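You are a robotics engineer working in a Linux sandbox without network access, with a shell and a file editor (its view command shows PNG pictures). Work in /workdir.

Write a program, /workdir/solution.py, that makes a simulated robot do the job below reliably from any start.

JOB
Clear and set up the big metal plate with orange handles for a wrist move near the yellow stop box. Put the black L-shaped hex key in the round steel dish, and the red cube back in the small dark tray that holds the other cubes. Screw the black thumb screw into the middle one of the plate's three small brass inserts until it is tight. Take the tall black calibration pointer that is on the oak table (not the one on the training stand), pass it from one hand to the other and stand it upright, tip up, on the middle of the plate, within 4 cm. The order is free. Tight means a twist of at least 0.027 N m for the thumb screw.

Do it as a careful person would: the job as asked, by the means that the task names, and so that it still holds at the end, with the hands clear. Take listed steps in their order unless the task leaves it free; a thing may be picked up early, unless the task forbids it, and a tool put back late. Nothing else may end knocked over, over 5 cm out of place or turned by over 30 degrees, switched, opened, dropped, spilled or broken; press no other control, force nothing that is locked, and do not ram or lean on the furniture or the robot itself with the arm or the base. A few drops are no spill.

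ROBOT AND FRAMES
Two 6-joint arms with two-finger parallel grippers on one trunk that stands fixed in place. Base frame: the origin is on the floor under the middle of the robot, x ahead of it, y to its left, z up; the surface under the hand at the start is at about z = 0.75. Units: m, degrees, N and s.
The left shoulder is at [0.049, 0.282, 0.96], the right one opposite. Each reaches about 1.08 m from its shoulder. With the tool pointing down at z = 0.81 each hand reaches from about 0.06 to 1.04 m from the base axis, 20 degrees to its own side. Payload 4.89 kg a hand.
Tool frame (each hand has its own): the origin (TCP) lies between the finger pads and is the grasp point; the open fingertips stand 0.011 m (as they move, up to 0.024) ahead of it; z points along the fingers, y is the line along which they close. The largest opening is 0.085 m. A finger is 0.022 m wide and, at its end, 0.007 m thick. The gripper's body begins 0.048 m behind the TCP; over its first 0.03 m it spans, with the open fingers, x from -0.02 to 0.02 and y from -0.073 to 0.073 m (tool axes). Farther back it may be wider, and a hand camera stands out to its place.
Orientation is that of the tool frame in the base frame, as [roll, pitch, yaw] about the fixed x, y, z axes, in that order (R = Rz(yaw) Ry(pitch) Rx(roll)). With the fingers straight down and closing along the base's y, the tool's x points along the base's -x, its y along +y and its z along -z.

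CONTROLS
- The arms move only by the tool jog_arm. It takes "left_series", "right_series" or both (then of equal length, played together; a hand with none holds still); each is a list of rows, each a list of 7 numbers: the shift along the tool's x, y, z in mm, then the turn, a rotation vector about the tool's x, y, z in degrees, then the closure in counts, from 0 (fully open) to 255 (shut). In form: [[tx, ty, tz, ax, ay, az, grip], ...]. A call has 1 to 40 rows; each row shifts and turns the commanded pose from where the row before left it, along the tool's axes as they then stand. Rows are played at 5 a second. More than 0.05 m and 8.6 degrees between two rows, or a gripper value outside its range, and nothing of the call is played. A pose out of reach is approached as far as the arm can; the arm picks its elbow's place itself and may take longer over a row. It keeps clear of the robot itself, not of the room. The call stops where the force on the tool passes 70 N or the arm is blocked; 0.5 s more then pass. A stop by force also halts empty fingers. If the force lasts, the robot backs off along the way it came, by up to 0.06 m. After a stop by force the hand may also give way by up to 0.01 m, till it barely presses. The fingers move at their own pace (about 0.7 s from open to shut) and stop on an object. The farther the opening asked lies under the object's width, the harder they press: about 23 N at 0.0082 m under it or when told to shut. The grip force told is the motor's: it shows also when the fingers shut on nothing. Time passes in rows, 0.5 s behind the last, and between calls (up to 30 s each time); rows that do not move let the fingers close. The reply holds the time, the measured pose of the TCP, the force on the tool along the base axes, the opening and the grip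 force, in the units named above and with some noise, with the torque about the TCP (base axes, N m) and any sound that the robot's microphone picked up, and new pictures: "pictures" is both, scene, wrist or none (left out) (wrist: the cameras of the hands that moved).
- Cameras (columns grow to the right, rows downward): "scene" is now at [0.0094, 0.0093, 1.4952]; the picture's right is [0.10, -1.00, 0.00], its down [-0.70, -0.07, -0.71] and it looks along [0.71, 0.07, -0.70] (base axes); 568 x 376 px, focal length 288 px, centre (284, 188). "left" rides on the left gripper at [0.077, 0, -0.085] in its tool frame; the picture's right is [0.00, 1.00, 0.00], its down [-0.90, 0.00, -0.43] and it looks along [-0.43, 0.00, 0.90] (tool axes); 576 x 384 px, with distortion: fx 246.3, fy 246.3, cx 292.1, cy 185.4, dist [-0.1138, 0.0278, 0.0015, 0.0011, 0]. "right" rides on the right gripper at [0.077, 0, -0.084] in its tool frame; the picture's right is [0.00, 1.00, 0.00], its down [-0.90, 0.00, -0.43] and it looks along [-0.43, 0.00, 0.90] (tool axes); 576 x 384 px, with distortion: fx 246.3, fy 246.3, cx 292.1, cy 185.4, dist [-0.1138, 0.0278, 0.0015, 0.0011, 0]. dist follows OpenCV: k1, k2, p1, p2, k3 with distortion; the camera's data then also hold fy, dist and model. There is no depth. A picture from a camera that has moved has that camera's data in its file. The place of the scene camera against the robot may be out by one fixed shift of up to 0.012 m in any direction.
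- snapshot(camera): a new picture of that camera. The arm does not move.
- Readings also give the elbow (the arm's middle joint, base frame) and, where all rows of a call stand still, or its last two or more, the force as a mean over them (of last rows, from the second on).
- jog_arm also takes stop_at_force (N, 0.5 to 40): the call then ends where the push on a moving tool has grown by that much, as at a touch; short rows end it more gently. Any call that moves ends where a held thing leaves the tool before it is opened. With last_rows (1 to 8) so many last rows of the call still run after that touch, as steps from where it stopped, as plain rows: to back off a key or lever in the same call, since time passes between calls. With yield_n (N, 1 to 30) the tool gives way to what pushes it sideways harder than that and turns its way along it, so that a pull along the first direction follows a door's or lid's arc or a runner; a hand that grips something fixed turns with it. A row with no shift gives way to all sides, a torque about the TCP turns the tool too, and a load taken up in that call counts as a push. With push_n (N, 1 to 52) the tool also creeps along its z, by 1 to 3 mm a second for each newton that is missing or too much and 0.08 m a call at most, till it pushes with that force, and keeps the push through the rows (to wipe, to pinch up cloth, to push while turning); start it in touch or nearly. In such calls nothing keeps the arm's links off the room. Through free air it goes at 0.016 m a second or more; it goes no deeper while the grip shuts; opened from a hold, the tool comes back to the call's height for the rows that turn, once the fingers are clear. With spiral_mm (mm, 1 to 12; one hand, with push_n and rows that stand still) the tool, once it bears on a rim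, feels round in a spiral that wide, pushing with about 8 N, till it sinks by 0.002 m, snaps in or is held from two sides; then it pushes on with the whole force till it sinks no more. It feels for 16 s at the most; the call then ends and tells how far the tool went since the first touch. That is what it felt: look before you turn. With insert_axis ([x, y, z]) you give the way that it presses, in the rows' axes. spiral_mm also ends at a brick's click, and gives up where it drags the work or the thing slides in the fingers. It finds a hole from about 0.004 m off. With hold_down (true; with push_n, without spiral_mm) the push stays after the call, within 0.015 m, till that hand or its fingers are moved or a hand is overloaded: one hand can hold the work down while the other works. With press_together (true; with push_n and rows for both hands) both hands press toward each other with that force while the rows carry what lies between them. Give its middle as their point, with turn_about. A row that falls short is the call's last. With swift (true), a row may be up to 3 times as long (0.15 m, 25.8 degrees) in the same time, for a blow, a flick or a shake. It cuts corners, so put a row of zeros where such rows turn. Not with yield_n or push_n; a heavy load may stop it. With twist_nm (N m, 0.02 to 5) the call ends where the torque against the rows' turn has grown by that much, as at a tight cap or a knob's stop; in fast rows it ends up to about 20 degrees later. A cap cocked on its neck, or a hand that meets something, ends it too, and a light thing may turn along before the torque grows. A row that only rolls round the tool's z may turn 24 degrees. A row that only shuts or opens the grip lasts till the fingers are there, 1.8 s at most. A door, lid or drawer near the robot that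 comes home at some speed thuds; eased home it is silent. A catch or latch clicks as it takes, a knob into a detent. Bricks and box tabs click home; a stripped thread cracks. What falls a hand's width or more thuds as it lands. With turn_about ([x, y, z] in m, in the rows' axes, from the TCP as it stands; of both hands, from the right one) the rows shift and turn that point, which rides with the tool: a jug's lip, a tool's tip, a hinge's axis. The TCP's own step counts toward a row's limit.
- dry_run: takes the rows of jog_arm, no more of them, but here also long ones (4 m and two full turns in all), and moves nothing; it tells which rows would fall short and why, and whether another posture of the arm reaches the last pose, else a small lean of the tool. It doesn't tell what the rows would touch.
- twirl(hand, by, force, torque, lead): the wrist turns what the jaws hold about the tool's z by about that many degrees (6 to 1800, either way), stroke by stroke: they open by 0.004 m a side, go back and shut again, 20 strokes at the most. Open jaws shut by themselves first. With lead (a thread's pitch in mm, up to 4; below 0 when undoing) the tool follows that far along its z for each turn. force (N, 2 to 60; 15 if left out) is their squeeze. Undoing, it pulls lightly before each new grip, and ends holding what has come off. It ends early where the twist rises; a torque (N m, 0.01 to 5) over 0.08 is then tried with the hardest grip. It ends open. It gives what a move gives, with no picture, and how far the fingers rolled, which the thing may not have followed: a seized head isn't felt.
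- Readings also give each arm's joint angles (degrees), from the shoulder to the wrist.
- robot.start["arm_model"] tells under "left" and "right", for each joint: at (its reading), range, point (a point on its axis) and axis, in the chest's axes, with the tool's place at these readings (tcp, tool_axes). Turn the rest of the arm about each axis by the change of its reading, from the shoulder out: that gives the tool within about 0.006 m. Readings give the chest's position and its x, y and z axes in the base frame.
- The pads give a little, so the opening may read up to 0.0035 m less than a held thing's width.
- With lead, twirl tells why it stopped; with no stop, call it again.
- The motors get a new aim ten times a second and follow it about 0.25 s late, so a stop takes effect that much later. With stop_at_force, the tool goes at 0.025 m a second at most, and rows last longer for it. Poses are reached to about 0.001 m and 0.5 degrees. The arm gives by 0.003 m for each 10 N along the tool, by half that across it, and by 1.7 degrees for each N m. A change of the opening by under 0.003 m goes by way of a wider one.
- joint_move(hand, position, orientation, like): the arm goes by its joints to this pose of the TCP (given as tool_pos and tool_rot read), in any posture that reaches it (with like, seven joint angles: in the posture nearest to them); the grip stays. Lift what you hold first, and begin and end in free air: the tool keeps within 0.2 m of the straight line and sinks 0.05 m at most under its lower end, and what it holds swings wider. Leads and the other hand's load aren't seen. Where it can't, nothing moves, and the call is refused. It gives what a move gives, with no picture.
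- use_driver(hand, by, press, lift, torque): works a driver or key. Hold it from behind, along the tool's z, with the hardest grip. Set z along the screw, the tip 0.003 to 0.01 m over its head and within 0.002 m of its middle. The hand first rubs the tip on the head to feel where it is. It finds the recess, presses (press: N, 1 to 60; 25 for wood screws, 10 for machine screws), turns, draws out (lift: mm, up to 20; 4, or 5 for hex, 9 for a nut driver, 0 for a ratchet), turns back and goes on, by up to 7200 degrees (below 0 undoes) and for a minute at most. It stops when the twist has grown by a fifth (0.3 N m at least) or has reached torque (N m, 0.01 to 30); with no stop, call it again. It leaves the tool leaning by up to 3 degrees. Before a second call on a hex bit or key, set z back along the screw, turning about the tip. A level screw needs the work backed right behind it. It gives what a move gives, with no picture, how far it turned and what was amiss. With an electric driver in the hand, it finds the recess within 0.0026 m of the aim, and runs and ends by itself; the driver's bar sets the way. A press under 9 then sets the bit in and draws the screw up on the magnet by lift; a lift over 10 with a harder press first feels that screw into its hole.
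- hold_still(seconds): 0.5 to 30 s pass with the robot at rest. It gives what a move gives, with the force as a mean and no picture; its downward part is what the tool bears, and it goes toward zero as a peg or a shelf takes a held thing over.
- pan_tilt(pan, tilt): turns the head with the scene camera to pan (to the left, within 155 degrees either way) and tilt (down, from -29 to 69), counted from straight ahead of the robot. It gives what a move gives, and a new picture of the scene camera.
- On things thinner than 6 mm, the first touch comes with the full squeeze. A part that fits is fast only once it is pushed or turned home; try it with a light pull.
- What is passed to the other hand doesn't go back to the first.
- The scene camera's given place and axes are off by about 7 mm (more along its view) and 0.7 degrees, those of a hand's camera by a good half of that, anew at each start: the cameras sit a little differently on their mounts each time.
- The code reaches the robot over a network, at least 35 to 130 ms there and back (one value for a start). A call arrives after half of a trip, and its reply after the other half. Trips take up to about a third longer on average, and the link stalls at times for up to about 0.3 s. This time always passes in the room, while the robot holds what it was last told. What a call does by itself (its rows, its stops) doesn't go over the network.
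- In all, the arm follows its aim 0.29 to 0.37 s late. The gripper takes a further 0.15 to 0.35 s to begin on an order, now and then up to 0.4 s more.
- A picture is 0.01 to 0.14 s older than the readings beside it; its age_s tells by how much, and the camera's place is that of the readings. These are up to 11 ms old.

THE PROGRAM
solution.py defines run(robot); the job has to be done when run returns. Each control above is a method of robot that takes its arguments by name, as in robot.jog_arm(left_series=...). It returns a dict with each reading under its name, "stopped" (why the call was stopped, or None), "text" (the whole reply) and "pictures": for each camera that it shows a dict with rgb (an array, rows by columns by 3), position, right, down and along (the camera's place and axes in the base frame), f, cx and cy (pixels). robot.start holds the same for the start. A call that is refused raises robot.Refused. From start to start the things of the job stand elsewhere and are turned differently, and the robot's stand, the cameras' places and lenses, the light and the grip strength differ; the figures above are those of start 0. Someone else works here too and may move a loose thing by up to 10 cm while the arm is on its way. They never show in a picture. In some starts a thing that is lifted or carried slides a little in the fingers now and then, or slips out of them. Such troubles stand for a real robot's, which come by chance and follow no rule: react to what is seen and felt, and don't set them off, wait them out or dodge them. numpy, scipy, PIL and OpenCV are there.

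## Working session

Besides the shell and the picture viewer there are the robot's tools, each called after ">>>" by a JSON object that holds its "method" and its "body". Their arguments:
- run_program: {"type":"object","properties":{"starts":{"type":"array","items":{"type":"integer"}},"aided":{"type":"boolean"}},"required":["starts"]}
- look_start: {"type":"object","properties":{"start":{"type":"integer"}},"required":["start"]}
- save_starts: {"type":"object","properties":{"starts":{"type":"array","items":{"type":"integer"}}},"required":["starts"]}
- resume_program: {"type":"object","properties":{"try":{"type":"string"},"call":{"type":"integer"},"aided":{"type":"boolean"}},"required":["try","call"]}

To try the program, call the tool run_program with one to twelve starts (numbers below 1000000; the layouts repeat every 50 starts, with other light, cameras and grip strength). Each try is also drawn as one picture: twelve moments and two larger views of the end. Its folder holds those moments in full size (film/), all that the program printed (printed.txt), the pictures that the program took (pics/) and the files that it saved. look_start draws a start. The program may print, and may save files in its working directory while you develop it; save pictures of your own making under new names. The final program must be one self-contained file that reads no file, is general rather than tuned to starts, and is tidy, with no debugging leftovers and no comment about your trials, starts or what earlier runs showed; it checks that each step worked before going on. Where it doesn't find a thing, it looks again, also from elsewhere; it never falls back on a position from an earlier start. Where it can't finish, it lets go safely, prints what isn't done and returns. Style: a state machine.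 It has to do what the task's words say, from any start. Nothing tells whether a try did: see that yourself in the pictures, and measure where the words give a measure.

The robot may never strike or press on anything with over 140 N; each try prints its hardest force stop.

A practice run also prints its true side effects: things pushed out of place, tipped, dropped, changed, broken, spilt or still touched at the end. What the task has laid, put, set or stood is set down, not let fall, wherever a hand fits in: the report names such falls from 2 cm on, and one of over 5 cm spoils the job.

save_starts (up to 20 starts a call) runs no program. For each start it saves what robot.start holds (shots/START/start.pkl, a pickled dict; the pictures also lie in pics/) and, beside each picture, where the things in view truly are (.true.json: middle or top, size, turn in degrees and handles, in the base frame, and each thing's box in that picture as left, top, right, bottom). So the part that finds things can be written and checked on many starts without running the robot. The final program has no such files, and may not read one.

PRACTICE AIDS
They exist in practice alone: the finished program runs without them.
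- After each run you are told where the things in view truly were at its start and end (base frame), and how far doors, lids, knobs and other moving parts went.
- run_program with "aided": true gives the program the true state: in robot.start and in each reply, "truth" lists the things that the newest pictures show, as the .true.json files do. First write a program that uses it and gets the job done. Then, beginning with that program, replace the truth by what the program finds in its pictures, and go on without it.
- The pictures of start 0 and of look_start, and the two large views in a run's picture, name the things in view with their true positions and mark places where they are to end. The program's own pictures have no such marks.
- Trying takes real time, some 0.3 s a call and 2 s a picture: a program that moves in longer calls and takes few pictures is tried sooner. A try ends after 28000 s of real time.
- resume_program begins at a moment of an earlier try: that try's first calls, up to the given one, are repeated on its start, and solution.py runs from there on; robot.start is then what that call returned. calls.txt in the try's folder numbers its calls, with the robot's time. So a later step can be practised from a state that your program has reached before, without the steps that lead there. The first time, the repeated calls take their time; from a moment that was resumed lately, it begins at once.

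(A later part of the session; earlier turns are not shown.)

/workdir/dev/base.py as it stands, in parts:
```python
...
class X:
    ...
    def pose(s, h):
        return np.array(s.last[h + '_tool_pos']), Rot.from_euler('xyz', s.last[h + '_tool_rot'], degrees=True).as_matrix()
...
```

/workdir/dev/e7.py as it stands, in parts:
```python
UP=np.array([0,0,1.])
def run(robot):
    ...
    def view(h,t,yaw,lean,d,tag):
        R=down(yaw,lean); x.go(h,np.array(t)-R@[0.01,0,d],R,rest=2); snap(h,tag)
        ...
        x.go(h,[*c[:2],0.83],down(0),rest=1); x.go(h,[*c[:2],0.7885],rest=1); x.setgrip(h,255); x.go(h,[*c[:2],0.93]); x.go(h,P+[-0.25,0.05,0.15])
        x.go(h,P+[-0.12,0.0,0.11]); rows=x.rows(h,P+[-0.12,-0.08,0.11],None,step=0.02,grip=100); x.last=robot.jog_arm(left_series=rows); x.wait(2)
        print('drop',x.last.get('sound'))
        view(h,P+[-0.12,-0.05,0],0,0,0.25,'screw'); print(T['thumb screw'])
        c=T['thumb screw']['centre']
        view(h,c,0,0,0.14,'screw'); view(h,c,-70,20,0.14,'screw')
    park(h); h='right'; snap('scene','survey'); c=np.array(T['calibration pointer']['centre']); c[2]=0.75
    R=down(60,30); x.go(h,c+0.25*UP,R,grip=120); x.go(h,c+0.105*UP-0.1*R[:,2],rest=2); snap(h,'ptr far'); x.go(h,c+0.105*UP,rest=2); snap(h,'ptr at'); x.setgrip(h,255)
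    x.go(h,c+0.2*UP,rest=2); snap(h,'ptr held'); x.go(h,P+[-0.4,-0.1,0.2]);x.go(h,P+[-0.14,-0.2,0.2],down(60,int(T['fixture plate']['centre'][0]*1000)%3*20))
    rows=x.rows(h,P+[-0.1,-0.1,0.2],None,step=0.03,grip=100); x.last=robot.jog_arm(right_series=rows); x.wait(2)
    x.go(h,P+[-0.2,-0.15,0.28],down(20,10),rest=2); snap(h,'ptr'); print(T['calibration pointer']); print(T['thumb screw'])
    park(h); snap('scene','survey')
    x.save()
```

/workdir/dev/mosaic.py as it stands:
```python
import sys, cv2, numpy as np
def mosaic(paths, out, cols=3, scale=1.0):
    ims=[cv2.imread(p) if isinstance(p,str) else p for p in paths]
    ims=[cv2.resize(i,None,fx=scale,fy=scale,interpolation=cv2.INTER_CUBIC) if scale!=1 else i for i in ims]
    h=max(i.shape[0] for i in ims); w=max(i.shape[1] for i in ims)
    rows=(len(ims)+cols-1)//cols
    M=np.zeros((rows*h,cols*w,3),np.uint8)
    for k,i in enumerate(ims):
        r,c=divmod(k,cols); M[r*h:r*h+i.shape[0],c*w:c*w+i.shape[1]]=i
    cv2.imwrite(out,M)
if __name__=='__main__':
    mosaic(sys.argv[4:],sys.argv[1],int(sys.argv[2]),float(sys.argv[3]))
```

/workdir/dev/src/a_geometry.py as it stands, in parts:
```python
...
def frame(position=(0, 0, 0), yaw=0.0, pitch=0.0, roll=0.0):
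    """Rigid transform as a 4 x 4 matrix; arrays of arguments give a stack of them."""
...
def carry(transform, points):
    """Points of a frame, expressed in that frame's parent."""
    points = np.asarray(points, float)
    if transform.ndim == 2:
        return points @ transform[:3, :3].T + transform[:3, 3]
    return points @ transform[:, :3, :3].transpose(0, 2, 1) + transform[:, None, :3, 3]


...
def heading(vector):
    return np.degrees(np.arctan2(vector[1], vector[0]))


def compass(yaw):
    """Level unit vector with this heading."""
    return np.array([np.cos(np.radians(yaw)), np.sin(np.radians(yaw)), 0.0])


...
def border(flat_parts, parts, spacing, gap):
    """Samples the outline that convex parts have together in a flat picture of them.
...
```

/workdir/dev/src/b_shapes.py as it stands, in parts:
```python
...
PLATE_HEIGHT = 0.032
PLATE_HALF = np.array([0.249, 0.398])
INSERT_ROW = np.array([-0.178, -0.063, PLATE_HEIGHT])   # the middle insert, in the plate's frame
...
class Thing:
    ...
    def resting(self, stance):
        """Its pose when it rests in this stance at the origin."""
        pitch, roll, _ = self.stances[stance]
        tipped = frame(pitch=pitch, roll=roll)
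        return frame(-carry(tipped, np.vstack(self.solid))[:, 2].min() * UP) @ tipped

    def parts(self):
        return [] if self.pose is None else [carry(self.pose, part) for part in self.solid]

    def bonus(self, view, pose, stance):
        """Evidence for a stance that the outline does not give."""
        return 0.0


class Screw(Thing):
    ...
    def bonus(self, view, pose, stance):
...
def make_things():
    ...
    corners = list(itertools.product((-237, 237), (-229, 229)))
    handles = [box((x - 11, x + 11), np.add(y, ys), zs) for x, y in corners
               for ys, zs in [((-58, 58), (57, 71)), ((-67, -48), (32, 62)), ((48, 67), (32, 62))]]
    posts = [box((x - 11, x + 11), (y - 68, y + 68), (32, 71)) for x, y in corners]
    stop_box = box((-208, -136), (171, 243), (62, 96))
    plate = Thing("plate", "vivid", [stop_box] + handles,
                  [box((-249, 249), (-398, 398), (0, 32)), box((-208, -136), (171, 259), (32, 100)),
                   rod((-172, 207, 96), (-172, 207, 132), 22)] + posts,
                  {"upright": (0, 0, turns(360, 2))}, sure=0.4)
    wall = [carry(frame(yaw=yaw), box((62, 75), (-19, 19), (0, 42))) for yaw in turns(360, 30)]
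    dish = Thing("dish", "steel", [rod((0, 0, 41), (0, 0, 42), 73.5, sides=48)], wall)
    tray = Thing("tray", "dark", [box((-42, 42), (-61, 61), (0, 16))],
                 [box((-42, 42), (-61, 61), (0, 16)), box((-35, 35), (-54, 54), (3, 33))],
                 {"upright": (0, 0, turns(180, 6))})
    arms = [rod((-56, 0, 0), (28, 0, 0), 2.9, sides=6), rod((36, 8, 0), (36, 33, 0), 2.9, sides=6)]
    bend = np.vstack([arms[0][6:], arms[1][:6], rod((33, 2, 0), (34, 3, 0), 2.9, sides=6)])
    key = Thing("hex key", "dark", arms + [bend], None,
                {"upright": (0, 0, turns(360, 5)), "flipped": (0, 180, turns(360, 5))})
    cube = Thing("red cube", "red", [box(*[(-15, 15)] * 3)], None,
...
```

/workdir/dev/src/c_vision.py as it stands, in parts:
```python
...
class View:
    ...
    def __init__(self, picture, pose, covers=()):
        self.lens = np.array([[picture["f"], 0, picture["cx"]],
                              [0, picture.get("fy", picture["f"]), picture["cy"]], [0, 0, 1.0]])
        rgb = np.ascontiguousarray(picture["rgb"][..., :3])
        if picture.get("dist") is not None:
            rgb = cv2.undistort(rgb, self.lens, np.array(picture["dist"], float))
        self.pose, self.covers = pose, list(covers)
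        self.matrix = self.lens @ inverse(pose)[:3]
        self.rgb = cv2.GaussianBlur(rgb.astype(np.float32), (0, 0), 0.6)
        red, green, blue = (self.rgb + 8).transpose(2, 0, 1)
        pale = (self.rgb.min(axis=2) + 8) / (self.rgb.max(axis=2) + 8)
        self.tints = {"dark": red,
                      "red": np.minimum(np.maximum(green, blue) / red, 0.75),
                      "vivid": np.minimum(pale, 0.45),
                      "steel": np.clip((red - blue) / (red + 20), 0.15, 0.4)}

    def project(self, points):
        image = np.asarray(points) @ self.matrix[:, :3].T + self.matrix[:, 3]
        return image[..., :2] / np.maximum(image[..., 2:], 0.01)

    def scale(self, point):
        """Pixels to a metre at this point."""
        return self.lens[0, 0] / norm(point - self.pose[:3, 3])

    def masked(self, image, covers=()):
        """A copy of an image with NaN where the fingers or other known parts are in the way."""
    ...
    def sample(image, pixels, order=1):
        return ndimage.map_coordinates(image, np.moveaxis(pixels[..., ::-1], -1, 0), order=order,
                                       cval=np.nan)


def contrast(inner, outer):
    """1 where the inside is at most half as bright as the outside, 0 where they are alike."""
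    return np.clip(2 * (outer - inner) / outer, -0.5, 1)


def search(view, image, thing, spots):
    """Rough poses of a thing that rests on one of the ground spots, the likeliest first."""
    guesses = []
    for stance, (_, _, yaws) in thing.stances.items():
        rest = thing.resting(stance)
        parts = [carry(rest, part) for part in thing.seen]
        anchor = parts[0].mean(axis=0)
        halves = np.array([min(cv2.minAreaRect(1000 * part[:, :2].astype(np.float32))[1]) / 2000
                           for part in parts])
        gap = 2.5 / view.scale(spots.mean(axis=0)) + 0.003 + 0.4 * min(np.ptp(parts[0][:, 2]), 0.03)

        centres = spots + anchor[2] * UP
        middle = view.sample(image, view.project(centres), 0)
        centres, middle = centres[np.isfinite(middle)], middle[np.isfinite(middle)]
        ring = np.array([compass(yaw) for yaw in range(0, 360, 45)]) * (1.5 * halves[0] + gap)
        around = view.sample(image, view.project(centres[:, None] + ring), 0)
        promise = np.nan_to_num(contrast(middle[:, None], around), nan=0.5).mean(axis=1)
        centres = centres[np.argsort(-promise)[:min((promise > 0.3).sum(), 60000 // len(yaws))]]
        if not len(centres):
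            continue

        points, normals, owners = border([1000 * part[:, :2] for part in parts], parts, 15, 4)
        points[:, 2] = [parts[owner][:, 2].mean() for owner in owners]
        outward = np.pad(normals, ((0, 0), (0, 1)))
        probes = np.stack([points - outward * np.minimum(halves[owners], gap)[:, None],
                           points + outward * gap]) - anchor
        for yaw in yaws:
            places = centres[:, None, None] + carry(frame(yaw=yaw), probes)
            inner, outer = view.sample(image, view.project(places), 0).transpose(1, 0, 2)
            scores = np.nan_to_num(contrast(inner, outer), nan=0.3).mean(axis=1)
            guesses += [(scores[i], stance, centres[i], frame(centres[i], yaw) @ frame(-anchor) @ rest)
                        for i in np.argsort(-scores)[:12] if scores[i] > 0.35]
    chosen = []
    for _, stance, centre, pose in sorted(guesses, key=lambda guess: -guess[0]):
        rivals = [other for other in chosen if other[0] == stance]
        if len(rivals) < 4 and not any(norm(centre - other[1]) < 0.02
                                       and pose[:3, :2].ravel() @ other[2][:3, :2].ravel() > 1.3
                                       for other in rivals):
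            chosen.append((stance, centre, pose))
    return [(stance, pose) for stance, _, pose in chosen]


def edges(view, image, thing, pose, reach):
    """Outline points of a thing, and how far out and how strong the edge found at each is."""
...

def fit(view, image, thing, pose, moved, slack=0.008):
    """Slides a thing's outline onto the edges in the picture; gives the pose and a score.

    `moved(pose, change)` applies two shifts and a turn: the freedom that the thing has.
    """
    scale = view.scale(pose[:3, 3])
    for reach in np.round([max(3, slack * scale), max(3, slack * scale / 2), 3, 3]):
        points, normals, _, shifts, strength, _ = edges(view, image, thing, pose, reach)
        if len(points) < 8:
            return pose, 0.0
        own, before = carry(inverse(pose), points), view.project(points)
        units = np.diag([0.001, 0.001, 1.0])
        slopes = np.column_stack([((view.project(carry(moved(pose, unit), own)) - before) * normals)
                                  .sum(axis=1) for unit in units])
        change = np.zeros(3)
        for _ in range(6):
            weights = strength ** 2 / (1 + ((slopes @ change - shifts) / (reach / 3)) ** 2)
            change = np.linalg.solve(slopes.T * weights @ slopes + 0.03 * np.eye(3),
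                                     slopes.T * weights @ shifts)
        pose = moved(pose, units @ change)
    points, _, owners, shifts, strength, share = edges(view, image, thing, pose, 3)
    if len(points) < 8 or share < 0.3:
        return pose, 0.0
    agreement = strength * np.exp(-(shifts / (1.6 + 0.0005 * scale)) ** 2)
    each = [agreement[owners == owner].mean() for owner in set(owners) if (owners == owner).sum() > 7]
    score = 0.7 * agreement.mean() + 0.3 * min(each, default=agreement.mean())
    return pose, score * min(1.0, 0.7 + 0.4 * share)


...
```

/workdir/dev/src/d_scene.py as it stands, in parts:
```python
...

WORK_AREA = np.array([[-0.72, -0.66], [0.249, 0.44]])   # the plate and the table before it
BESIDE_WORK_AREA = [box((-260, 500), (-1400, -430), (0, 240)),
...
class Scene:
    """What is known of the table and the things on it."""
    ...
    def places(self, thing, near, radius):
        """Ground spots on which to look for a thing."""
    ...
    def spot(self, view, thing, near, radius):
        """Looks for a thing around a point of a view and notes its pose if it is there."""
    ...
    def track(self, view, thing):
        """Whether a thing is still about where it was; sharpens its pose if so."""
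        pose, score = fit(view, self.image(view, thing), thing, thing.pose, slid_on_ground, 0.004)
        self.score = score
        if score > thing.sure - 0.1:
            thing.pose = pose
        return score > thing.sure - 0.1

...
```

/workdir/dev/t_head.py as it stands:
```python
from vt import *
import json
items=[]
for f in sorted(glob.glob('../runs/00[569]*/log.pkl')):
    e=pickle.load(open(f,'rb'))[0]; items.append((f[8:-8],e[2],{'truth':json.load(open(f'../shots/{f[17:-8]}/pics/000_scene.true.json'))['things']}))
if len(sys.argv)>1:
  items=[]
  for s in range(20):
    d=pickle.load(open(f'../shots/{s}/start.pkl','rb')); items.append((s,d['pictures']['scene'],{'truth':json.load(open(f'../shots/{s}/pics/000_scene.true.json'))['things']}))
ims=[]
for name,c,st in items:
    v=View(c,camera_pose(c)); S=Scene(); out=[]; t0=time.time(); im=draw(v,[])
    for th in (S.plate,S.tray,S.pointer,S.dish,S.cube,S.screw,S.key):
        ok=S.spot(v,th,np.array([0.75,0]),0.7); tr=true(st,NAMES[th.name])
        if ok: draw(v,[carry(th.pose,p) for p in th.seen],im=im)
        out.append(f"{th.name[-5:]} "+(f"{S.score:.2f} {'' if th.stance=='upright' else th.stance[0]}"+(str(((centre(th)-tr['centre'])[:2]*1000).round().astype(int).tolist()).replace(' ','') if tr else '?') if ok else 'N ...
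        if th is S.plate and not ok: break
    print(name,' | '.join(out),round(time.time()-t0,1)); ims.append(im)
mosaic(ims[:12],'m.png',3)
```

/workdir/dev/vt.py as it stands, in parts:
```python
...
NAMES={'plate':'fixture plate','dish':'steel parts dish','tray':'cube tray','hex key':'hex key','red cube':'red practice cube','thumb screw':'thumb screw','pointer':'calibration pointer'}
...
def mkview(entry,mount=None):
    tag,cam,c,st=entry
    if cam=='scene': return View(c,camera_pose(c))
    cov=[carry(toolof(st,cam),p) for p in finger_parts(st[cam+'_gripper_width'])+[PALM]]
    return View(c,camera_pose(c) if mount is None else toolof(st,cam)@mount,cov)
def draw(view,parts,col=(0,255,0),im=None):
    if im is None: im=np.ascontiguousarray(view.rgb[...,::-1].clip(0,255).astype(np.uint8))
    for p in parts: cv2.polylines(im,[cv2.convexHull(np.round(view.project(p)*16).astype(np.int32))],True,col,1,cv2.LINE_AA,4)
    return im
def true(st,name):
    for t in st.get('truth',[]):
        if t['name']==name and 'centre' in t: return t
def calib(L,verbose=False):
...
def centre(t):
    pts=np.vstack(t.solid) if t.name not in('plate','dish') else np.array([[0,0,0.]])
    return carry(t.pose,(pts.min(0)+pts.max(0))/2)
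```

```bash
cd /workdir/dev; sed -i 's/"red": np.minimum(np.maximum(green, blue) \/ red, 0.75),/"red": np.clip(np.maximum(green, blue) \/ red, 0.3, 0.75) - 0.2,/' src/c_vision.py; sed -i 's/, sure=0.4)/, sure=0.28)/' src/b_shapes.py
cat > t_wrist.py <<'E'
from vt import *
import json,collections
def setpose(S,th,t):
    c=np.array(t['centre']); tilt=t.get('tilt',0); yaw=t['yaw']
    if th is S.tray: yaw+=90
    if tilt>20 and th is not S.key: th.pose=None; return
    th.stance='upright'; rest=th.resting('upright'); pts=carry(rest,np.vstack(th.solid)); mid=(pts.min(0)+pts.max(0))/2
    th.pose=frame(c,yaw)@frame(-mid)@rest
stats=collections.defaultdict(list); ims=[]
for s in sys.argv[1:]:
    L=pickle.load(open(f'../runs/009_start{s}/log.pkl','rb')); m,plate=calib(L); T={}
    for e in L[:17]:
        for t in e[3].get('truth',[]):
            if 'centre' in t: T[t['name']]=t
    for i,e in enumerate(L):
        for t in e[3].get('truth',[]):
            if 'centre' in t: T[t['name']]=t
        if e[1]=='scene' or e[0]=='ptr held' or (e[0]=='cal' and i%3): continue
        v=mkview(e,m[e[1]]); S=Scene(); S.plate.pose=plate
        for th in S.things[1:]:
            if NAMES[th.name] in T: setpose(S,th,T[NAMES[th.name]])
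        for th in S.things[1:]:
            tr=T.get(NAMES[th.name])
            if tr is None: continue
            keep=th.pose,th.stance; c=np.array(tr['centre']); u=v.project(c)
            vis=np.isfinite(v.sample(v.masked(v.tints['dark']),u[None]))[0] and 20<u[0]<556 and 20<u[1]<364
            look=carry(v.pose,[0,0,1])-v.pose[:3,3]; g=v.pose[:3,3]+look*(0.76-v.pose[2,3])/look[2]
            t0=time.time(); ok=S.spot(v,th,g,0.35); dt=time.time()-t0
            err=(centre(th)-c)[:2]*1000 if ok else None
            rng=norm(c-v.pose[:3,3])
            if ok and norm(err)<20: stats[th.name].append((S.score,*err,rng,dt)); res='ok' 
            elif ok: res='FALSE'
            else: res='miss' if vis and rng<0.42 and np.abs(c-g)[:2].max()<0.33 else None
            if res=='ok' and (norm(err)>3 or (th is not S.key and (th.stance=='upright')!=(tr['tilt']<20)) or tr['tilt']>20 or (th is S.key and th.stance!='upright')): res='note'
            if res and res!='ok':
                print(s,i,e[0],th.name,res,round(S.score,2),th.stance,tr['tilt'],None if err is None else err.round(1),'rng',rng.round(2))
                if res!='note':
                    im=draw(v,[carry(th.pose,p) for p in th.seen] if ok else []); cv2.putText(im,f'{s} {i} {th.name} {res}',(5,15),0,0.5,(0,255,0),1); ims.append(im)
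            th.pose,th.stance=keep
for k,a in stats.items():
    a=np.array(a); print(k,len(a),'score',np.percentile(a[:,0],[0,10,50]).round(2),'mean',a[:,1:3].mean(0).round(1),'sd',a[:,1:3].std(0).round(1),'t',a[:,4].max().round(1))
if ims: mosaic(ims[:12],'m.png',3)
E
python3 t_wrist.py 0 5 11 13 15
```

```text
0 3 cal tray note 0.83 upright 0 [-1.7  3.9] rng 0.42
0 3 cal hex key note 0.78 upright 0 [ 1.5 -2.6] rng 0.31
0 6 cal thumb screw note 0.98 upright 0 [-4.   1.5] rng 0.4
0 7 wide hex key note 0.8 upright 0 [-1.6 -3.4] rng 0.43
0 8 wide red cube note 0.8 upright 0 [ 4.9 -2.8] rng 0.57
0 8 wide pointer note 0.85 upright 0 [-2.1 -4.2] rng 0.42
0 9 cal red cube miss 0.62 upright 0 None rng 0.28
0 12 cal tray note 0.89 upright 0 [-1.4  3.5] rng 0.5
0 12 cal thumb screw note 0.98 upright 0 [-3.5  1.1] rng 0.43
0 16 wide dish miss 0.62 upright 0 None rng 0.36
0 16 wide hex key note 0.85 upright 0 [ 3.1 -2.4] rng 0.58
0 16 wide red cube note 0.86 upright 0 [5.9 0.2] rng 0.56
0 17 screw thumb screw note 0.79 lying 92 [ 1.2 -1.6] rng 0.34
0 18 screw thumb screw note 0.98 lying 92 [-0.8  0.1] rng 0.23
0 19 screw thumb screw note 0.91 lying 92 [  0.6 -15.5] rng 0.23
0 21 ptr far tray note 0.87 upright 0 [2.8 3.1] rng 0.63
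0 21 ptr far thumb screw note 0.84 lying 92 [  7.2 -15.6] rng 0.57
0 24 ptr tray note 0.89 upright 0 [-1.8  4.1] rng 0.53
0 24 ptr thumb screw note 0.75 upright 92 [-10.8 -11.4] rng 0.56
5 6 cal hex key FALSE 0.78 flipped 0 [-31.8  -0.1] rng 0.27
5 6 cal thumb screw note 0.98 upright 0 [3.2 1. ] rng 0.41
5 8 wide hex key FALSE 0.74 upright 0 [-147.4  622.4] rng 0.65
5 8 wide red cube note 0.9 upright 0 [-2.2 -2.9] rng 0.57
5 8 wide pointer miss 0.62 upright 0 None rng 0.32
5 12 cal hex key FALSE 0.65 flipped 0 [-31.9  -0.5] rng 0.24
5 12 cal pointer note 0.96 upright 0 [-0.  4.] rng 0.44
5 16 wide hex key note 0.9 upright 0 [-3.8 -2.8] rng 0.58
5 16 wide red cube note 0.87 upright 0 [-1.2 -3.4] rng 0.56
5 18 ptr far thumb screw note 0.8 lying 0 [ 7.8 10.9] rng 0.23
5 21 ptr pointer miss 0.62 upright 0 None rng 0.31
11 6 cal tray note 0.67 upright 0 [-0.5 -8.9] rng 0.44
11 6 cal hex key FALSE 0.75 flipped 0 [-29.8  -0.6] rng 0.27
11 6 cal pointer note 0.91 upright 0 [-3.1  0.4] rng 0.29
11 17 screw thumb screw note 0.82 head down 180 [0.9 1.6] rng 0.36
11 18 screw thumb screw note 0.91 head down 180 [ 0.9 -0.1] rng 0.24
11 19 screw hex key note 0.84 upright 0 [ 0.3 -3.7] rng 0.47
11 19 screw thumb screw note 0.88 head down 180 [ 0.7 -0.9] rng 0.23
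11 19 screw pointer note 0.91 upright 0 [-2.6 -1.7] rng 0.41
11 21 ptr far hex key FALSE 0.88 flipped 0 [-29.6  -1.5] rng 0.48
11 21 ptr far red cube note 0.88 upright 0 [ 4.3 -0.1] rng 0.5
11 22 ptr at red cube note 0.87 upright 0 [6.7 0.6] rng 0.43
11 24 ptr thumb screw note 0.81 upright 180 [ -5.  -11.1] rng 0.47
11 24 ptr pointer note 0.91 lying 100 [ 0.8 -0.3] rng 0.39
13 6 cal tray note 0.68 upright 0 [-0.5 -3.2] rng 0.44
13 6 cal hex key FALSE 0.7 flipped 0 [-29.6  -0.2] rng 0.26
13 9 cal hex key FALSE 0.69 flipped 0 [208.2 167.1] rng 0.32
13 9 cal red cube miss 0.62 upright 0 None rng 0.29
13 12 cal hex key miss 0.62 upright 0 None rng 0.24
13 18 ptr far red cube note 0.88 upright 0 [3.1 0.9] rng 0.57
13 18 ptr far thumb screw FALSE 0.69 upright 0 [205.8 306.4] rng 0.32
13 19 ptr at tray miss 0.62 upright 0 None rng 0.41
13 19 ptr at thumb screw miss 0.62 upright 0 None rng 0.23
13 21 ptr pointer note 0.86 lying 100 [-0.4 -0.5] rng 0.37
15 6 cal tray note 0.7 upright 0 [  1. -15.] rng 0.44
15 6 cal thumb screw note 0.97 upright 0 [ 3.4 -1.7] rng 0.4
15 8 wide hex key FALSE 0.7 upright 0 [-139.8  623.9] rng 0.64
15 12 cal hex key miss 0.62 upright 0 None rng 0.25
15 16 wide dish note 0.87 upright 0 [2.2 3. ] rng 0.41
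15 17 screw thumb screw note 0.96 head down 180 [-0.2 -0.2] rng 0.29
15 18 screw thumb screw note 0.94 head down 180 [-0.2 -0.1] rng 0.2
15 19 screw thumb screw note 0.86 head down 180 [-0.2 -0.4] rng 0.2
15 21 ptr far thumb screw note 0.81 head down 180 [-3.3 -0.1] rng 0.59
15 24 ptr thumb screw note 0.82 upright 180 [-6.7 -4.4] rng 0.39
dish 8 score [0.63 0.65 0.76] mean [-0.3  0.3] sd [1.4 1.4] t 0.0
tray 35 score [0.67 0.76 0.84] mean [0.2 0.1] sd [1.1 3.4] t 0.2
hex key 34 score [0.73 0.78 0.85] mean [-0.5 -0.7] sd [1.2 1.4] t 0.9
red cube 50 score [0.68 0.79 0.89] mean [ 1.1 -0. ] sd [1.7 1.2] t 0.1
thumb screw 36 score [0.75 0.81 0.97] mean [-0.3 -1.3] sd [3.2 4.8] t 0.3
pointer 30 score [0.72 0.83 0.91] mean [-0.1  0.2] sd [1.2 1.4] t 0.5
```

View /workdir/dev/m.png

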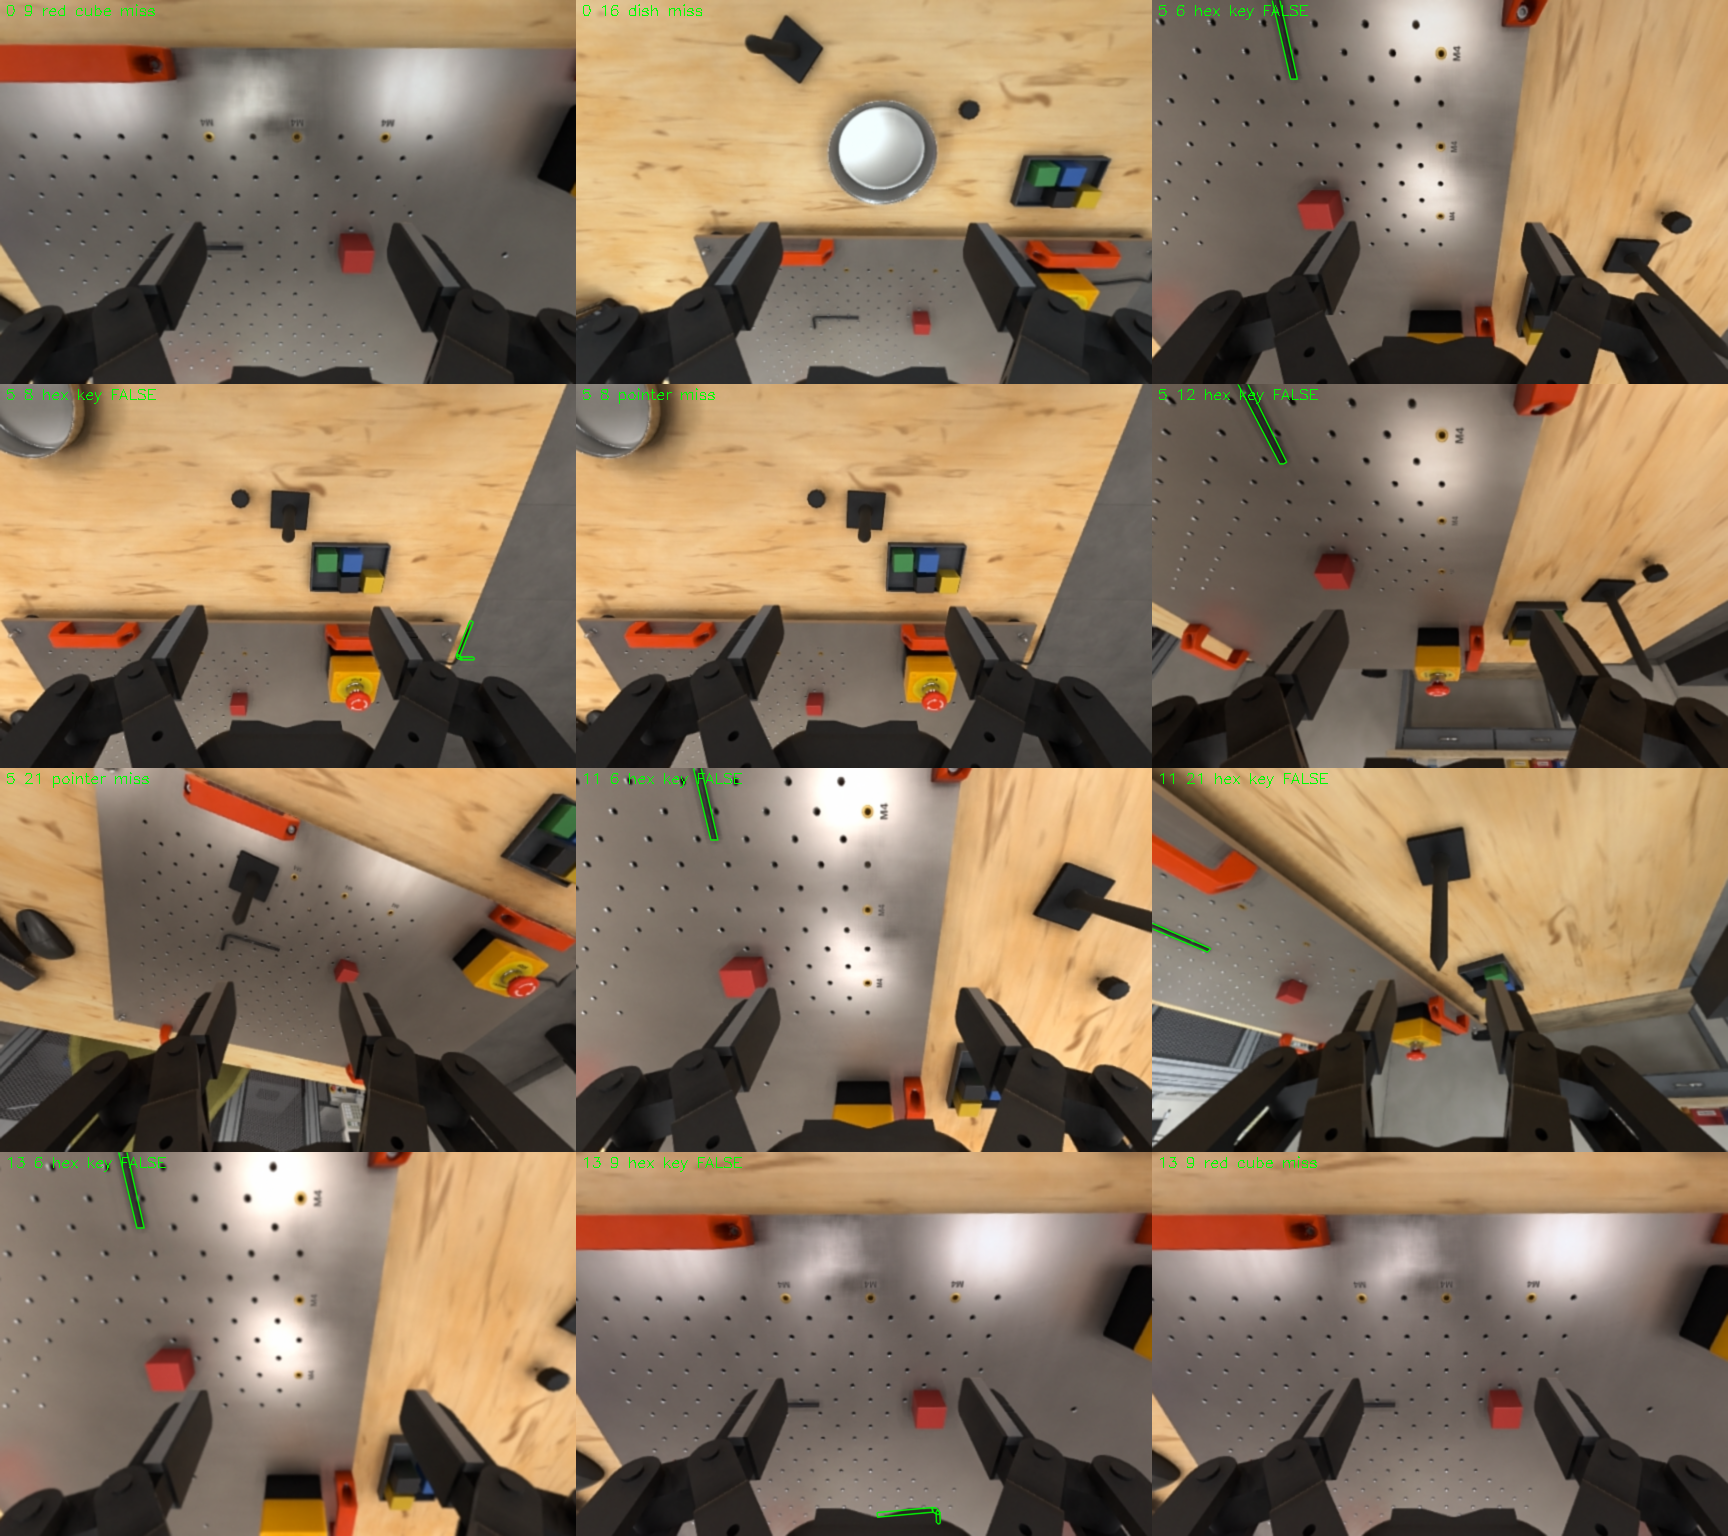

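```bash
cd /workdir/dev; cat > dbg.py <<'E'
from vt import *
def show(v,S,th,near,radius,zoom=4,half=60):
    image=S.image(v,th); G=search(v,image,th,S.places(th,np.array(near),radius)); best=None
    for st,g in G:
        p,sc=fit(v,image,th,g,slid_on_ground); print('  ',th.name,st,g[:3,3].round(3),round(heading(g[:,0])),'->',p[:3,3].round(4),round(heading(p[:,0])),round(sc,2),round(th.bonus(v,p,st),2))
        if best is None or sc>best[0]: best=(sc,p)
    return overlay(v,image,th,best[1] if best else frame(near),zoom,half)
def overlay(v,image,th,p,zoom=4,half=60):
    u=v.project(p[:3,3]).round().astype(int); out=[]
    pts,n,o,sh,stg,share=edges(v,image,th,p,3); px=v.project(pts)
    g=np.nan_to_num(image/np.nanmax(image)*255).astype(np.uint8)
    for im in (v.rgb[...,::-1].clip(0,255).astype(np.uint8),cv2.cvtColor(g,cv2.COLOR_GRAY2BGR)):
        im=cv2.resize(cv2.getRectSubPix(im,(2*half+1,2*half+1),tuple(map(float,u))),None,fx=zoom,fy=zoom,interpolation=cv2.INTER_CUBIC)
        for q,nn,s,t in zip(px,n,sh,stg):
            a=(q-u+half+.5)*zoom; cv2.circle(im,tuple(a.astype(int)),1,(255,0,0),-1); cv2.circle(im,tuple((a+nn*s*zoom).astype(int)),1,(0,int(255*t),int(255*(1-t))),-1)
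        out.append(im)
    return out
E
python3 - <<'E'
from dbg import *
ims=[]
for s,i,k in [(0,9,4),(0,16,1),(5,8,6),(5,21,6)]:
    L=pickle.load(open(f'../runs/009_start{s}/log.pkl','rb')); m,plate=calib(L); e=L[i]
    v=mkview(e,m[e[1]]); S=Scene(); S.plate.pose=plate; th=S.things[k]; tr=true(e[3],NAMES[th.name]); print(tr['centre'],tr['yaw'])
    ims+=show(v,S,th,tr['centre'],0.15)
mosaic(ims,'m.png',4)
E
```

```text
[0.85, 0.04, 0.797] -90.0
   red cube upright [0.859 0.037 0.797] 45 -> [0.852  0.0429 0.797 ] 37 0.49 0.0
[0.511, -0.045, 0.771] -87.0
   dish upright [ 0.511 -0.045  0.75 ] 0 -> [ 0.5088 -0.046   0.75  ] -29 0.51 0.0
[0.52, 0.188, 0.818] 87.0
   pointer upright [0.526 0.188 0.75 ] 40 -> [0.521  0.1882 0.75  ] 37 0.41 0.0
   pointer lying [0.586 0.338 0.779] 85 -> [0.5691 0.3311 0.7793] 93 0.39 0.0
   pointer lying [0.58  0.227 0.779] -95 -> [0.5762 0.2278 0.7793] -89 0.34 0.0
   pointer lying [0.568 0.266 0.779] -175 -> [0.5751 0.2665 0.7793] 179 0.26 0.0
   pointer lying [0.512 0.186 0.779] -135 -> [0.5069 0.1816 0.7793] -135 0.26 0.0
[0.798, -0.107, 0.85] 85.0
   pointer upright [ 0.798 -0.104  0.782] 70 -> [ 0.7979 -0.1072  0.782 ] 85 0.95 0.0
   pointer upright [ 0.804 -0.107  0.782] 10 -> [ 0.7979 -0.1072  0.782 ] -5 0.95 0.0
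   pointer lying [ 0.786 -0.104  0.811] 175 -> [ 0.792  -0.106   0.8113] 173 0.43 0.0
   pointer lying [ 0.891 -0.1    0.811] 10 -> [ 0.8979 -0.0981  0.8113] 14 0.28 0.0
   pointer lying [ 0.798 -0.109  0.811] 30 -> [ 0.798  -0.1056  0.8113] 27 0.15 0.0
   pointer lying [ 0.807 -0.097  0.811] 165 -> [ 0.7919 -0.1059  0.8113] 173 0.43 0.0
```

View /workdir/dev/m.png

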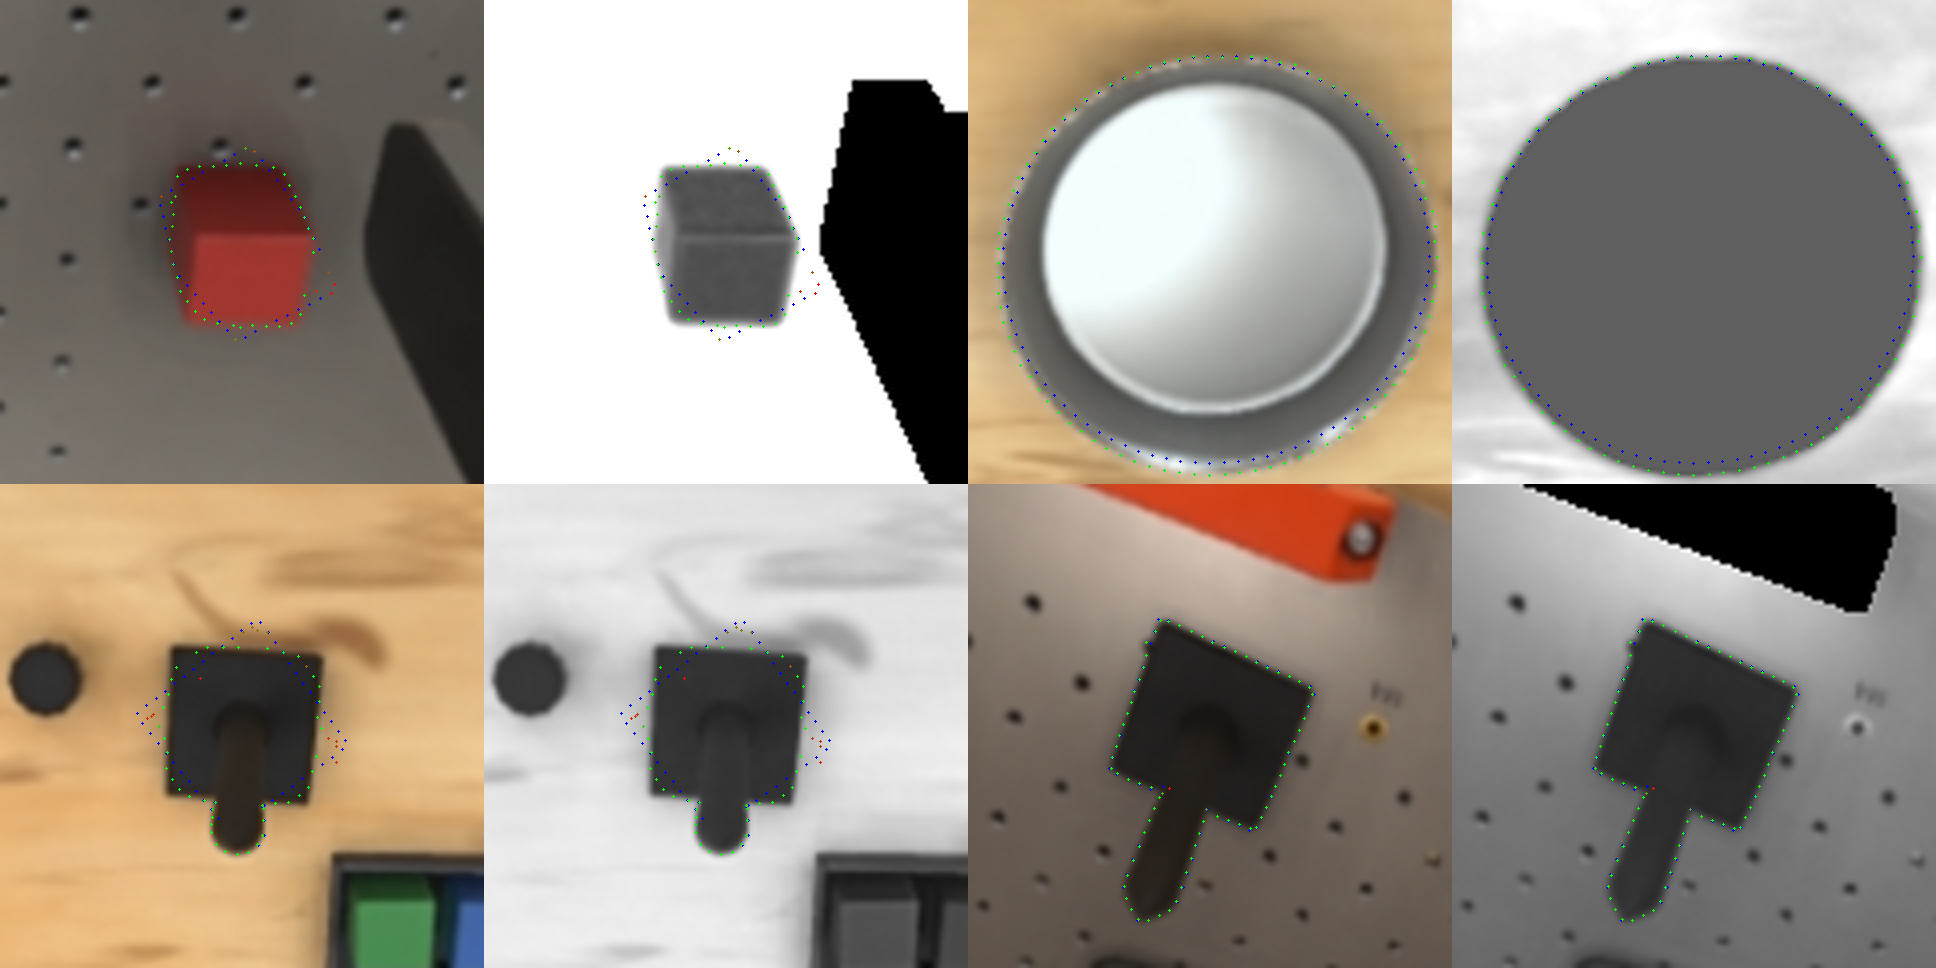

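```bash
cd /workdir/dev; python3 - <<'E'
s=open('src/c_vision.py').read()
old=s[s.index("        gap = 2.5 / view.scale"):s.index("        points, normals, owners = border([1000")]
new='''        centres = spots + anchor[2] * UP
        middle = view.sample(image, view.project(centres), 0)
        centres, middle = centres[np.isfinite(middle)], middle[np.isfinite(middle)]
        if not len(centres):
            continue
        gap = (2.5 / view.scale(np.median(centres, axis=0)) + 0.002
               + 0.3 * min(np.ptp(parts[0][:, 2]), 0.03))
        ring = np.array([compass(yaw) for yaw in range(0, 360, 45)]) * (1.5 * halves[0] + gap)
        around = view.sample(image, view.project(centres[:, None] + ring), 0)
        promise = np.nan_to_num(contrast(middle[:, None], around), nan=0.5).mean(axis=1)
        centres = centres[np.argsort(-promise)[:min((promise > 0.3).sum(), 60000 // len(yaws))]]

'''
s=s.replace(old,new)
old=s[s.index("        rivals = [other"):s.index("    return [(stance, pose) for")]
new='''        rivals = [other for other in chosen if other[0] == stance]
        likeness = [pose[:3, :2].ravel() @ other[2][:3, :2].ravel()
                    for other in rivals if norm(centre - other[1]) < 0.025]
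        if len(rivals) < 7 and len(likeness) < 3 and max(likeness, default=0) < 1.85:
            chosen.append((stance, centre, pose))
'''
s=s.replace(old,new)
s=s.replace('''    agreement = strength * np.exp(-(shifts / (1.6 + 0.0005 * scale)) ** 2)''','''    tolerance = 1.5 + scale * (0.0003 + 0.01 * np.ptp(np.vstack(thing.seen), axis=0).max())
    agreement = strength * np.exp(-(shifts / tolerance) ** 2)''')
s=s.replace('''    return pose, score * min(1.0, 0.7 + 0.4 * share)''','''    return pose, score * min(1.0, share / in_sight)''')
s=s.replace('''def fit(view, image, thing, pose, moved, slack=0.008):''','''def fit(view, image, thing, pose, moved, slack=0.008, in_sight=0.85):''')
s=s.replace('''the freedom that the thing has.
''','''the freedom that the thing has.
    The score suffers where less than the share `in_sight` of the outline can be seen.
''')
s=s.replace("    if len(points) < 8 or share < 0.3:","    if len(points) < 8:")
open('src/c_vision.py','w').write(s)
s=open('src/b_shapes.py').read()
s=s.replace("73.5, sides=48","75.3, sides=48").replace("sure=0.28","sure=0.4")
open('src/b_shapes.py','w').write(s)
s=open('src/d_scene.py').read()
s=s.replace("thing.pose, slid_on_ground, 0.004)","thing.pose, slid_on_ground, 0.004, 0.4)").replace("[0.249, 0.44]","[0.249, 0.398]")
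open('src/d_scene.py','w').write(s)
E
python3 t_head.py | cut -c1-200; python3 t_wrist.py 0 5 11 13 15 | grep -v 'note.*rng 0.[4-9]'
```

```text
005_start0 plate 0.79 [12,10] | tray 0.86 [8,9] | inter 0.99 [8,3] | dish 0.92 [8,5] |  cube 0.93 [12,9] | screw 0.98 [6,6] | x key 0.77 [12,6] 4.0
006_start1 plate 0.81 [7,4] | tray 0.86 [7,4] | inter 0.98 [7,5] | dish 0.81 [5,8] |  cube 0.86 [6,4] | screw 0.96 [5,4] | x key NONE 3.6
006_start2 plate 0.62 [9,9] | tray 0.88 [0,9] | inter 0.95 [1,1] | dish 0.90 [8,-7] |  cube 0.85 [14,8] | screw 0.98 [-2,4] | x key NONE 3.5
006_start3 plate 0.63 [7,22] | tray 0.84 [-1,23] | inter 0.96 [-5,15] | dish 0.96 [-3,11] |  cube 0.87 [8,19] | screw 0.99 [-4,18] | x key 0.82 [5,15] 3.3
006_start4 plate 0.78 [9,24] | tray 0.90 [4,20] | inter 0.98 [10,17] | dish 0.89 [12,15] |  cube 0.85 [9,24] | screw 0.96 [5,17] | x key NONE 3.5
006_start6 plate 0.72 [17,3] | tray 0.87 [18,8] | inter 0.94 [12,8] | dish 0.89 [4,7] |  cube 0.82 [20,2] | screw 0.85 [10,7] | x key NONE 3.6
006_start7 plate 0.79 [11,-17] | tray 0.87 [8,-14] | inter 0.99 [7,-13] | dish 0.94 [6,-16] |  cube 0.89 [11,-16] | screw 0.99 [7,-14] | x key 0.81 [11,-19] 4.4
006_start8 plate 0.73 [17,11] | tray 0.86 [14,10] | inter 0.97 [15,6] | dish 0.96 [13,5] |  cube 0.89 [20,11] | screw 0.95 [12,7] | x key 0.66 [19,8] 4.5
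009_start0 plate 0.80 [12,9] | tray 0.85 [8,9] | inter 0.98 [8,3] | dish 0.92 [8,5] |  cube 0.92 [12,9] | screw 0.99 [7,6] | x key 0.71 [11,7] 4.9
009_start10 plate 0.78 [33,15] | tray 0.86 [29,17] | inter 0.99 [26,15] | dish 0.90 [23,12] |  cube 0.95 [35,15] | screw 0.88 [25,15] | x key 0.80 [30,11] 3.8
009_start11 plate 0.68 [-28,-16] | tray 0.85 [-23,-19] | inter 0.98 [-21,-13] | dish 0.93 ? |  cube 0.84 [-29,-16] | screw 0.98 [-21,-15] | x key 0.75 [-30,-12] 3.6
009_start12 plate 0.62 [28,27] | tray 0.84 [17,23] | inter 0.99 [15,14] | dish 0.95 [19,5] |  cube 0.91 [31,22] | screw 0.99 [15,17] | x key 0.83 [30,16] 5.2
009_start13 plate 0.81 [9,-3] | tray 0.86 [9,-2] | inter 0.97 [10,-1] | dish 0.90 [9,-3] |  cube 0.88 [9,-2] | screw 0.98 [9,-1] | x key 0.70 [9,-3] 4.4
009_start14 plate 0.80 [-5,-5] | tray 0.89 [-8,0] | inter 0.98 [-10,0] | dish 0.95 [-13,-6] |  cube 0.90 [-3,-4] | screw 0.71 [-166,343] | x key NONE 4.1
009_start15 plate 0.75 [-4,7] | tray 0.88 [-5,7] | inter 0.98 [-4,5] | dish 0.87 [-4,5] |  cube 0.83 [-5,8] | screw 0.97 [-5,7] | x key 0.64 [-6,8] 4.1
009_start5 plate 0.70 [28,10] | tray 0.80 [23,14] | inter 0.73 [21,14] | dish 0.91 [13,9] |  cube 0.90 [31,10] | screw 0.98 [18,12] | x key 0.69 [27,5] 4.2
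0 3 cal dish miss 0.62 upright 0 None rng 0.33
0 3 cal hex key note 0.81 upright 0 [ 1.5 -2.6] rng 0.31
0 6 cal dish note 0.65 upright 0 [-3.1 -0.1] rng 0.32
0 12 cal dish miss 0.62 upright 0 None rng 0.33
0 17 screw thumb screw note 0.83 lying 92 [  0.6 -16.6] rng 0.34
0 18 screw thumb screw note 0.98 lying 92 [-0.8  0.1] rng 0.23
0 19 screw thumb screw note 0.91 lying 92 [  0.6 -15.5] rng 0.23
5 6 cal pointer miss 0.62 upright 0 None rng 0.4
5 19 ptr at tray miss 0.62 upright 0 None rng 0.27
5 19 ptr at thumb screw FALSE 0.73 upright 0 [144.1 365.6] rng 0.13
11 3 cal pointer miss 0.62 upright 0 None rng 0.29
11 6 cal pointer note 0.78 upright 0 [-3.1  0.4] rng 0.29
11 17 screw thumb screw note 0.81 head down 180 [0.8 1.5] rng 0.36
11 18 screw thumb screw note 0.9 head down 180 [ 0.9 -0.1] rng 0.24
11 19 screw thumb screw note 0.87 head down 180 [ 0.7 -1. ] rng 0.23
11 24 ptr pointer note 0.92 lying 100 [ 0.8 -0.3] rng 0.39
13 12 cal hex key miss 0.62 upright 0 None rng 0.24
13 18 ptr far thumb screw FALSE 0.66 upright 0 [206.  306.8] rng 0.32
13 19 ptr at tray miss 0.62 upright 0 None rng 0.41
13 19 ptr at thumb screw miss 0.62 upright 0 None rng 0.23
13 21 ptr pointer note 0.89 lying 100 [-0.4 -0.5] rng 0.37
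15 12 cal hex key miss 0.62 upright 0 None rng 0.25
15 16 wide dish miss 0.62 upright 0 None rng 0.41
15 17 screw thumb screw note 0.96 head down 180 [-0.2 -0.2] rng 0.29
15 18 screw thumb screw note 0.94 head down 180 [-0.2 -0.1] rng 0.2
15 19 screw thumb screw note 0.86 head down 180 [-0.1 -0.6] rng 0.2
15 24 ptr thumb screw note 0.82 upright 180 [-6.6 -4.4] rng 0.39
hex key 32 score [0.72 0.81 0.86] mean [-0.4 -0.8] sd [1.2 1.4] t 0.9
dish 5 score [0.65 0.69 0.92] mean [-0.4 -0.4] sd [1.6 0.8] t 0.0
red cube 52 score [0.68 0.75 0.87] mean [ 0.9 -0.1] sd [1.9 1.2] t 0.1
thumb screw 35 score [0.77 0.82 0.97] mean [-0.1 -2.3] sd [2.4 5.3] t 0.3
tray 22 score [0.64 0.65 0.82] mean [0.8 0.6] sd [0.9 1.2] t 0.3
pointer 29 score [0.69 0.77 0.94] mean [-0.1  0.1] sd [1.1 1.3] t 0.6
```

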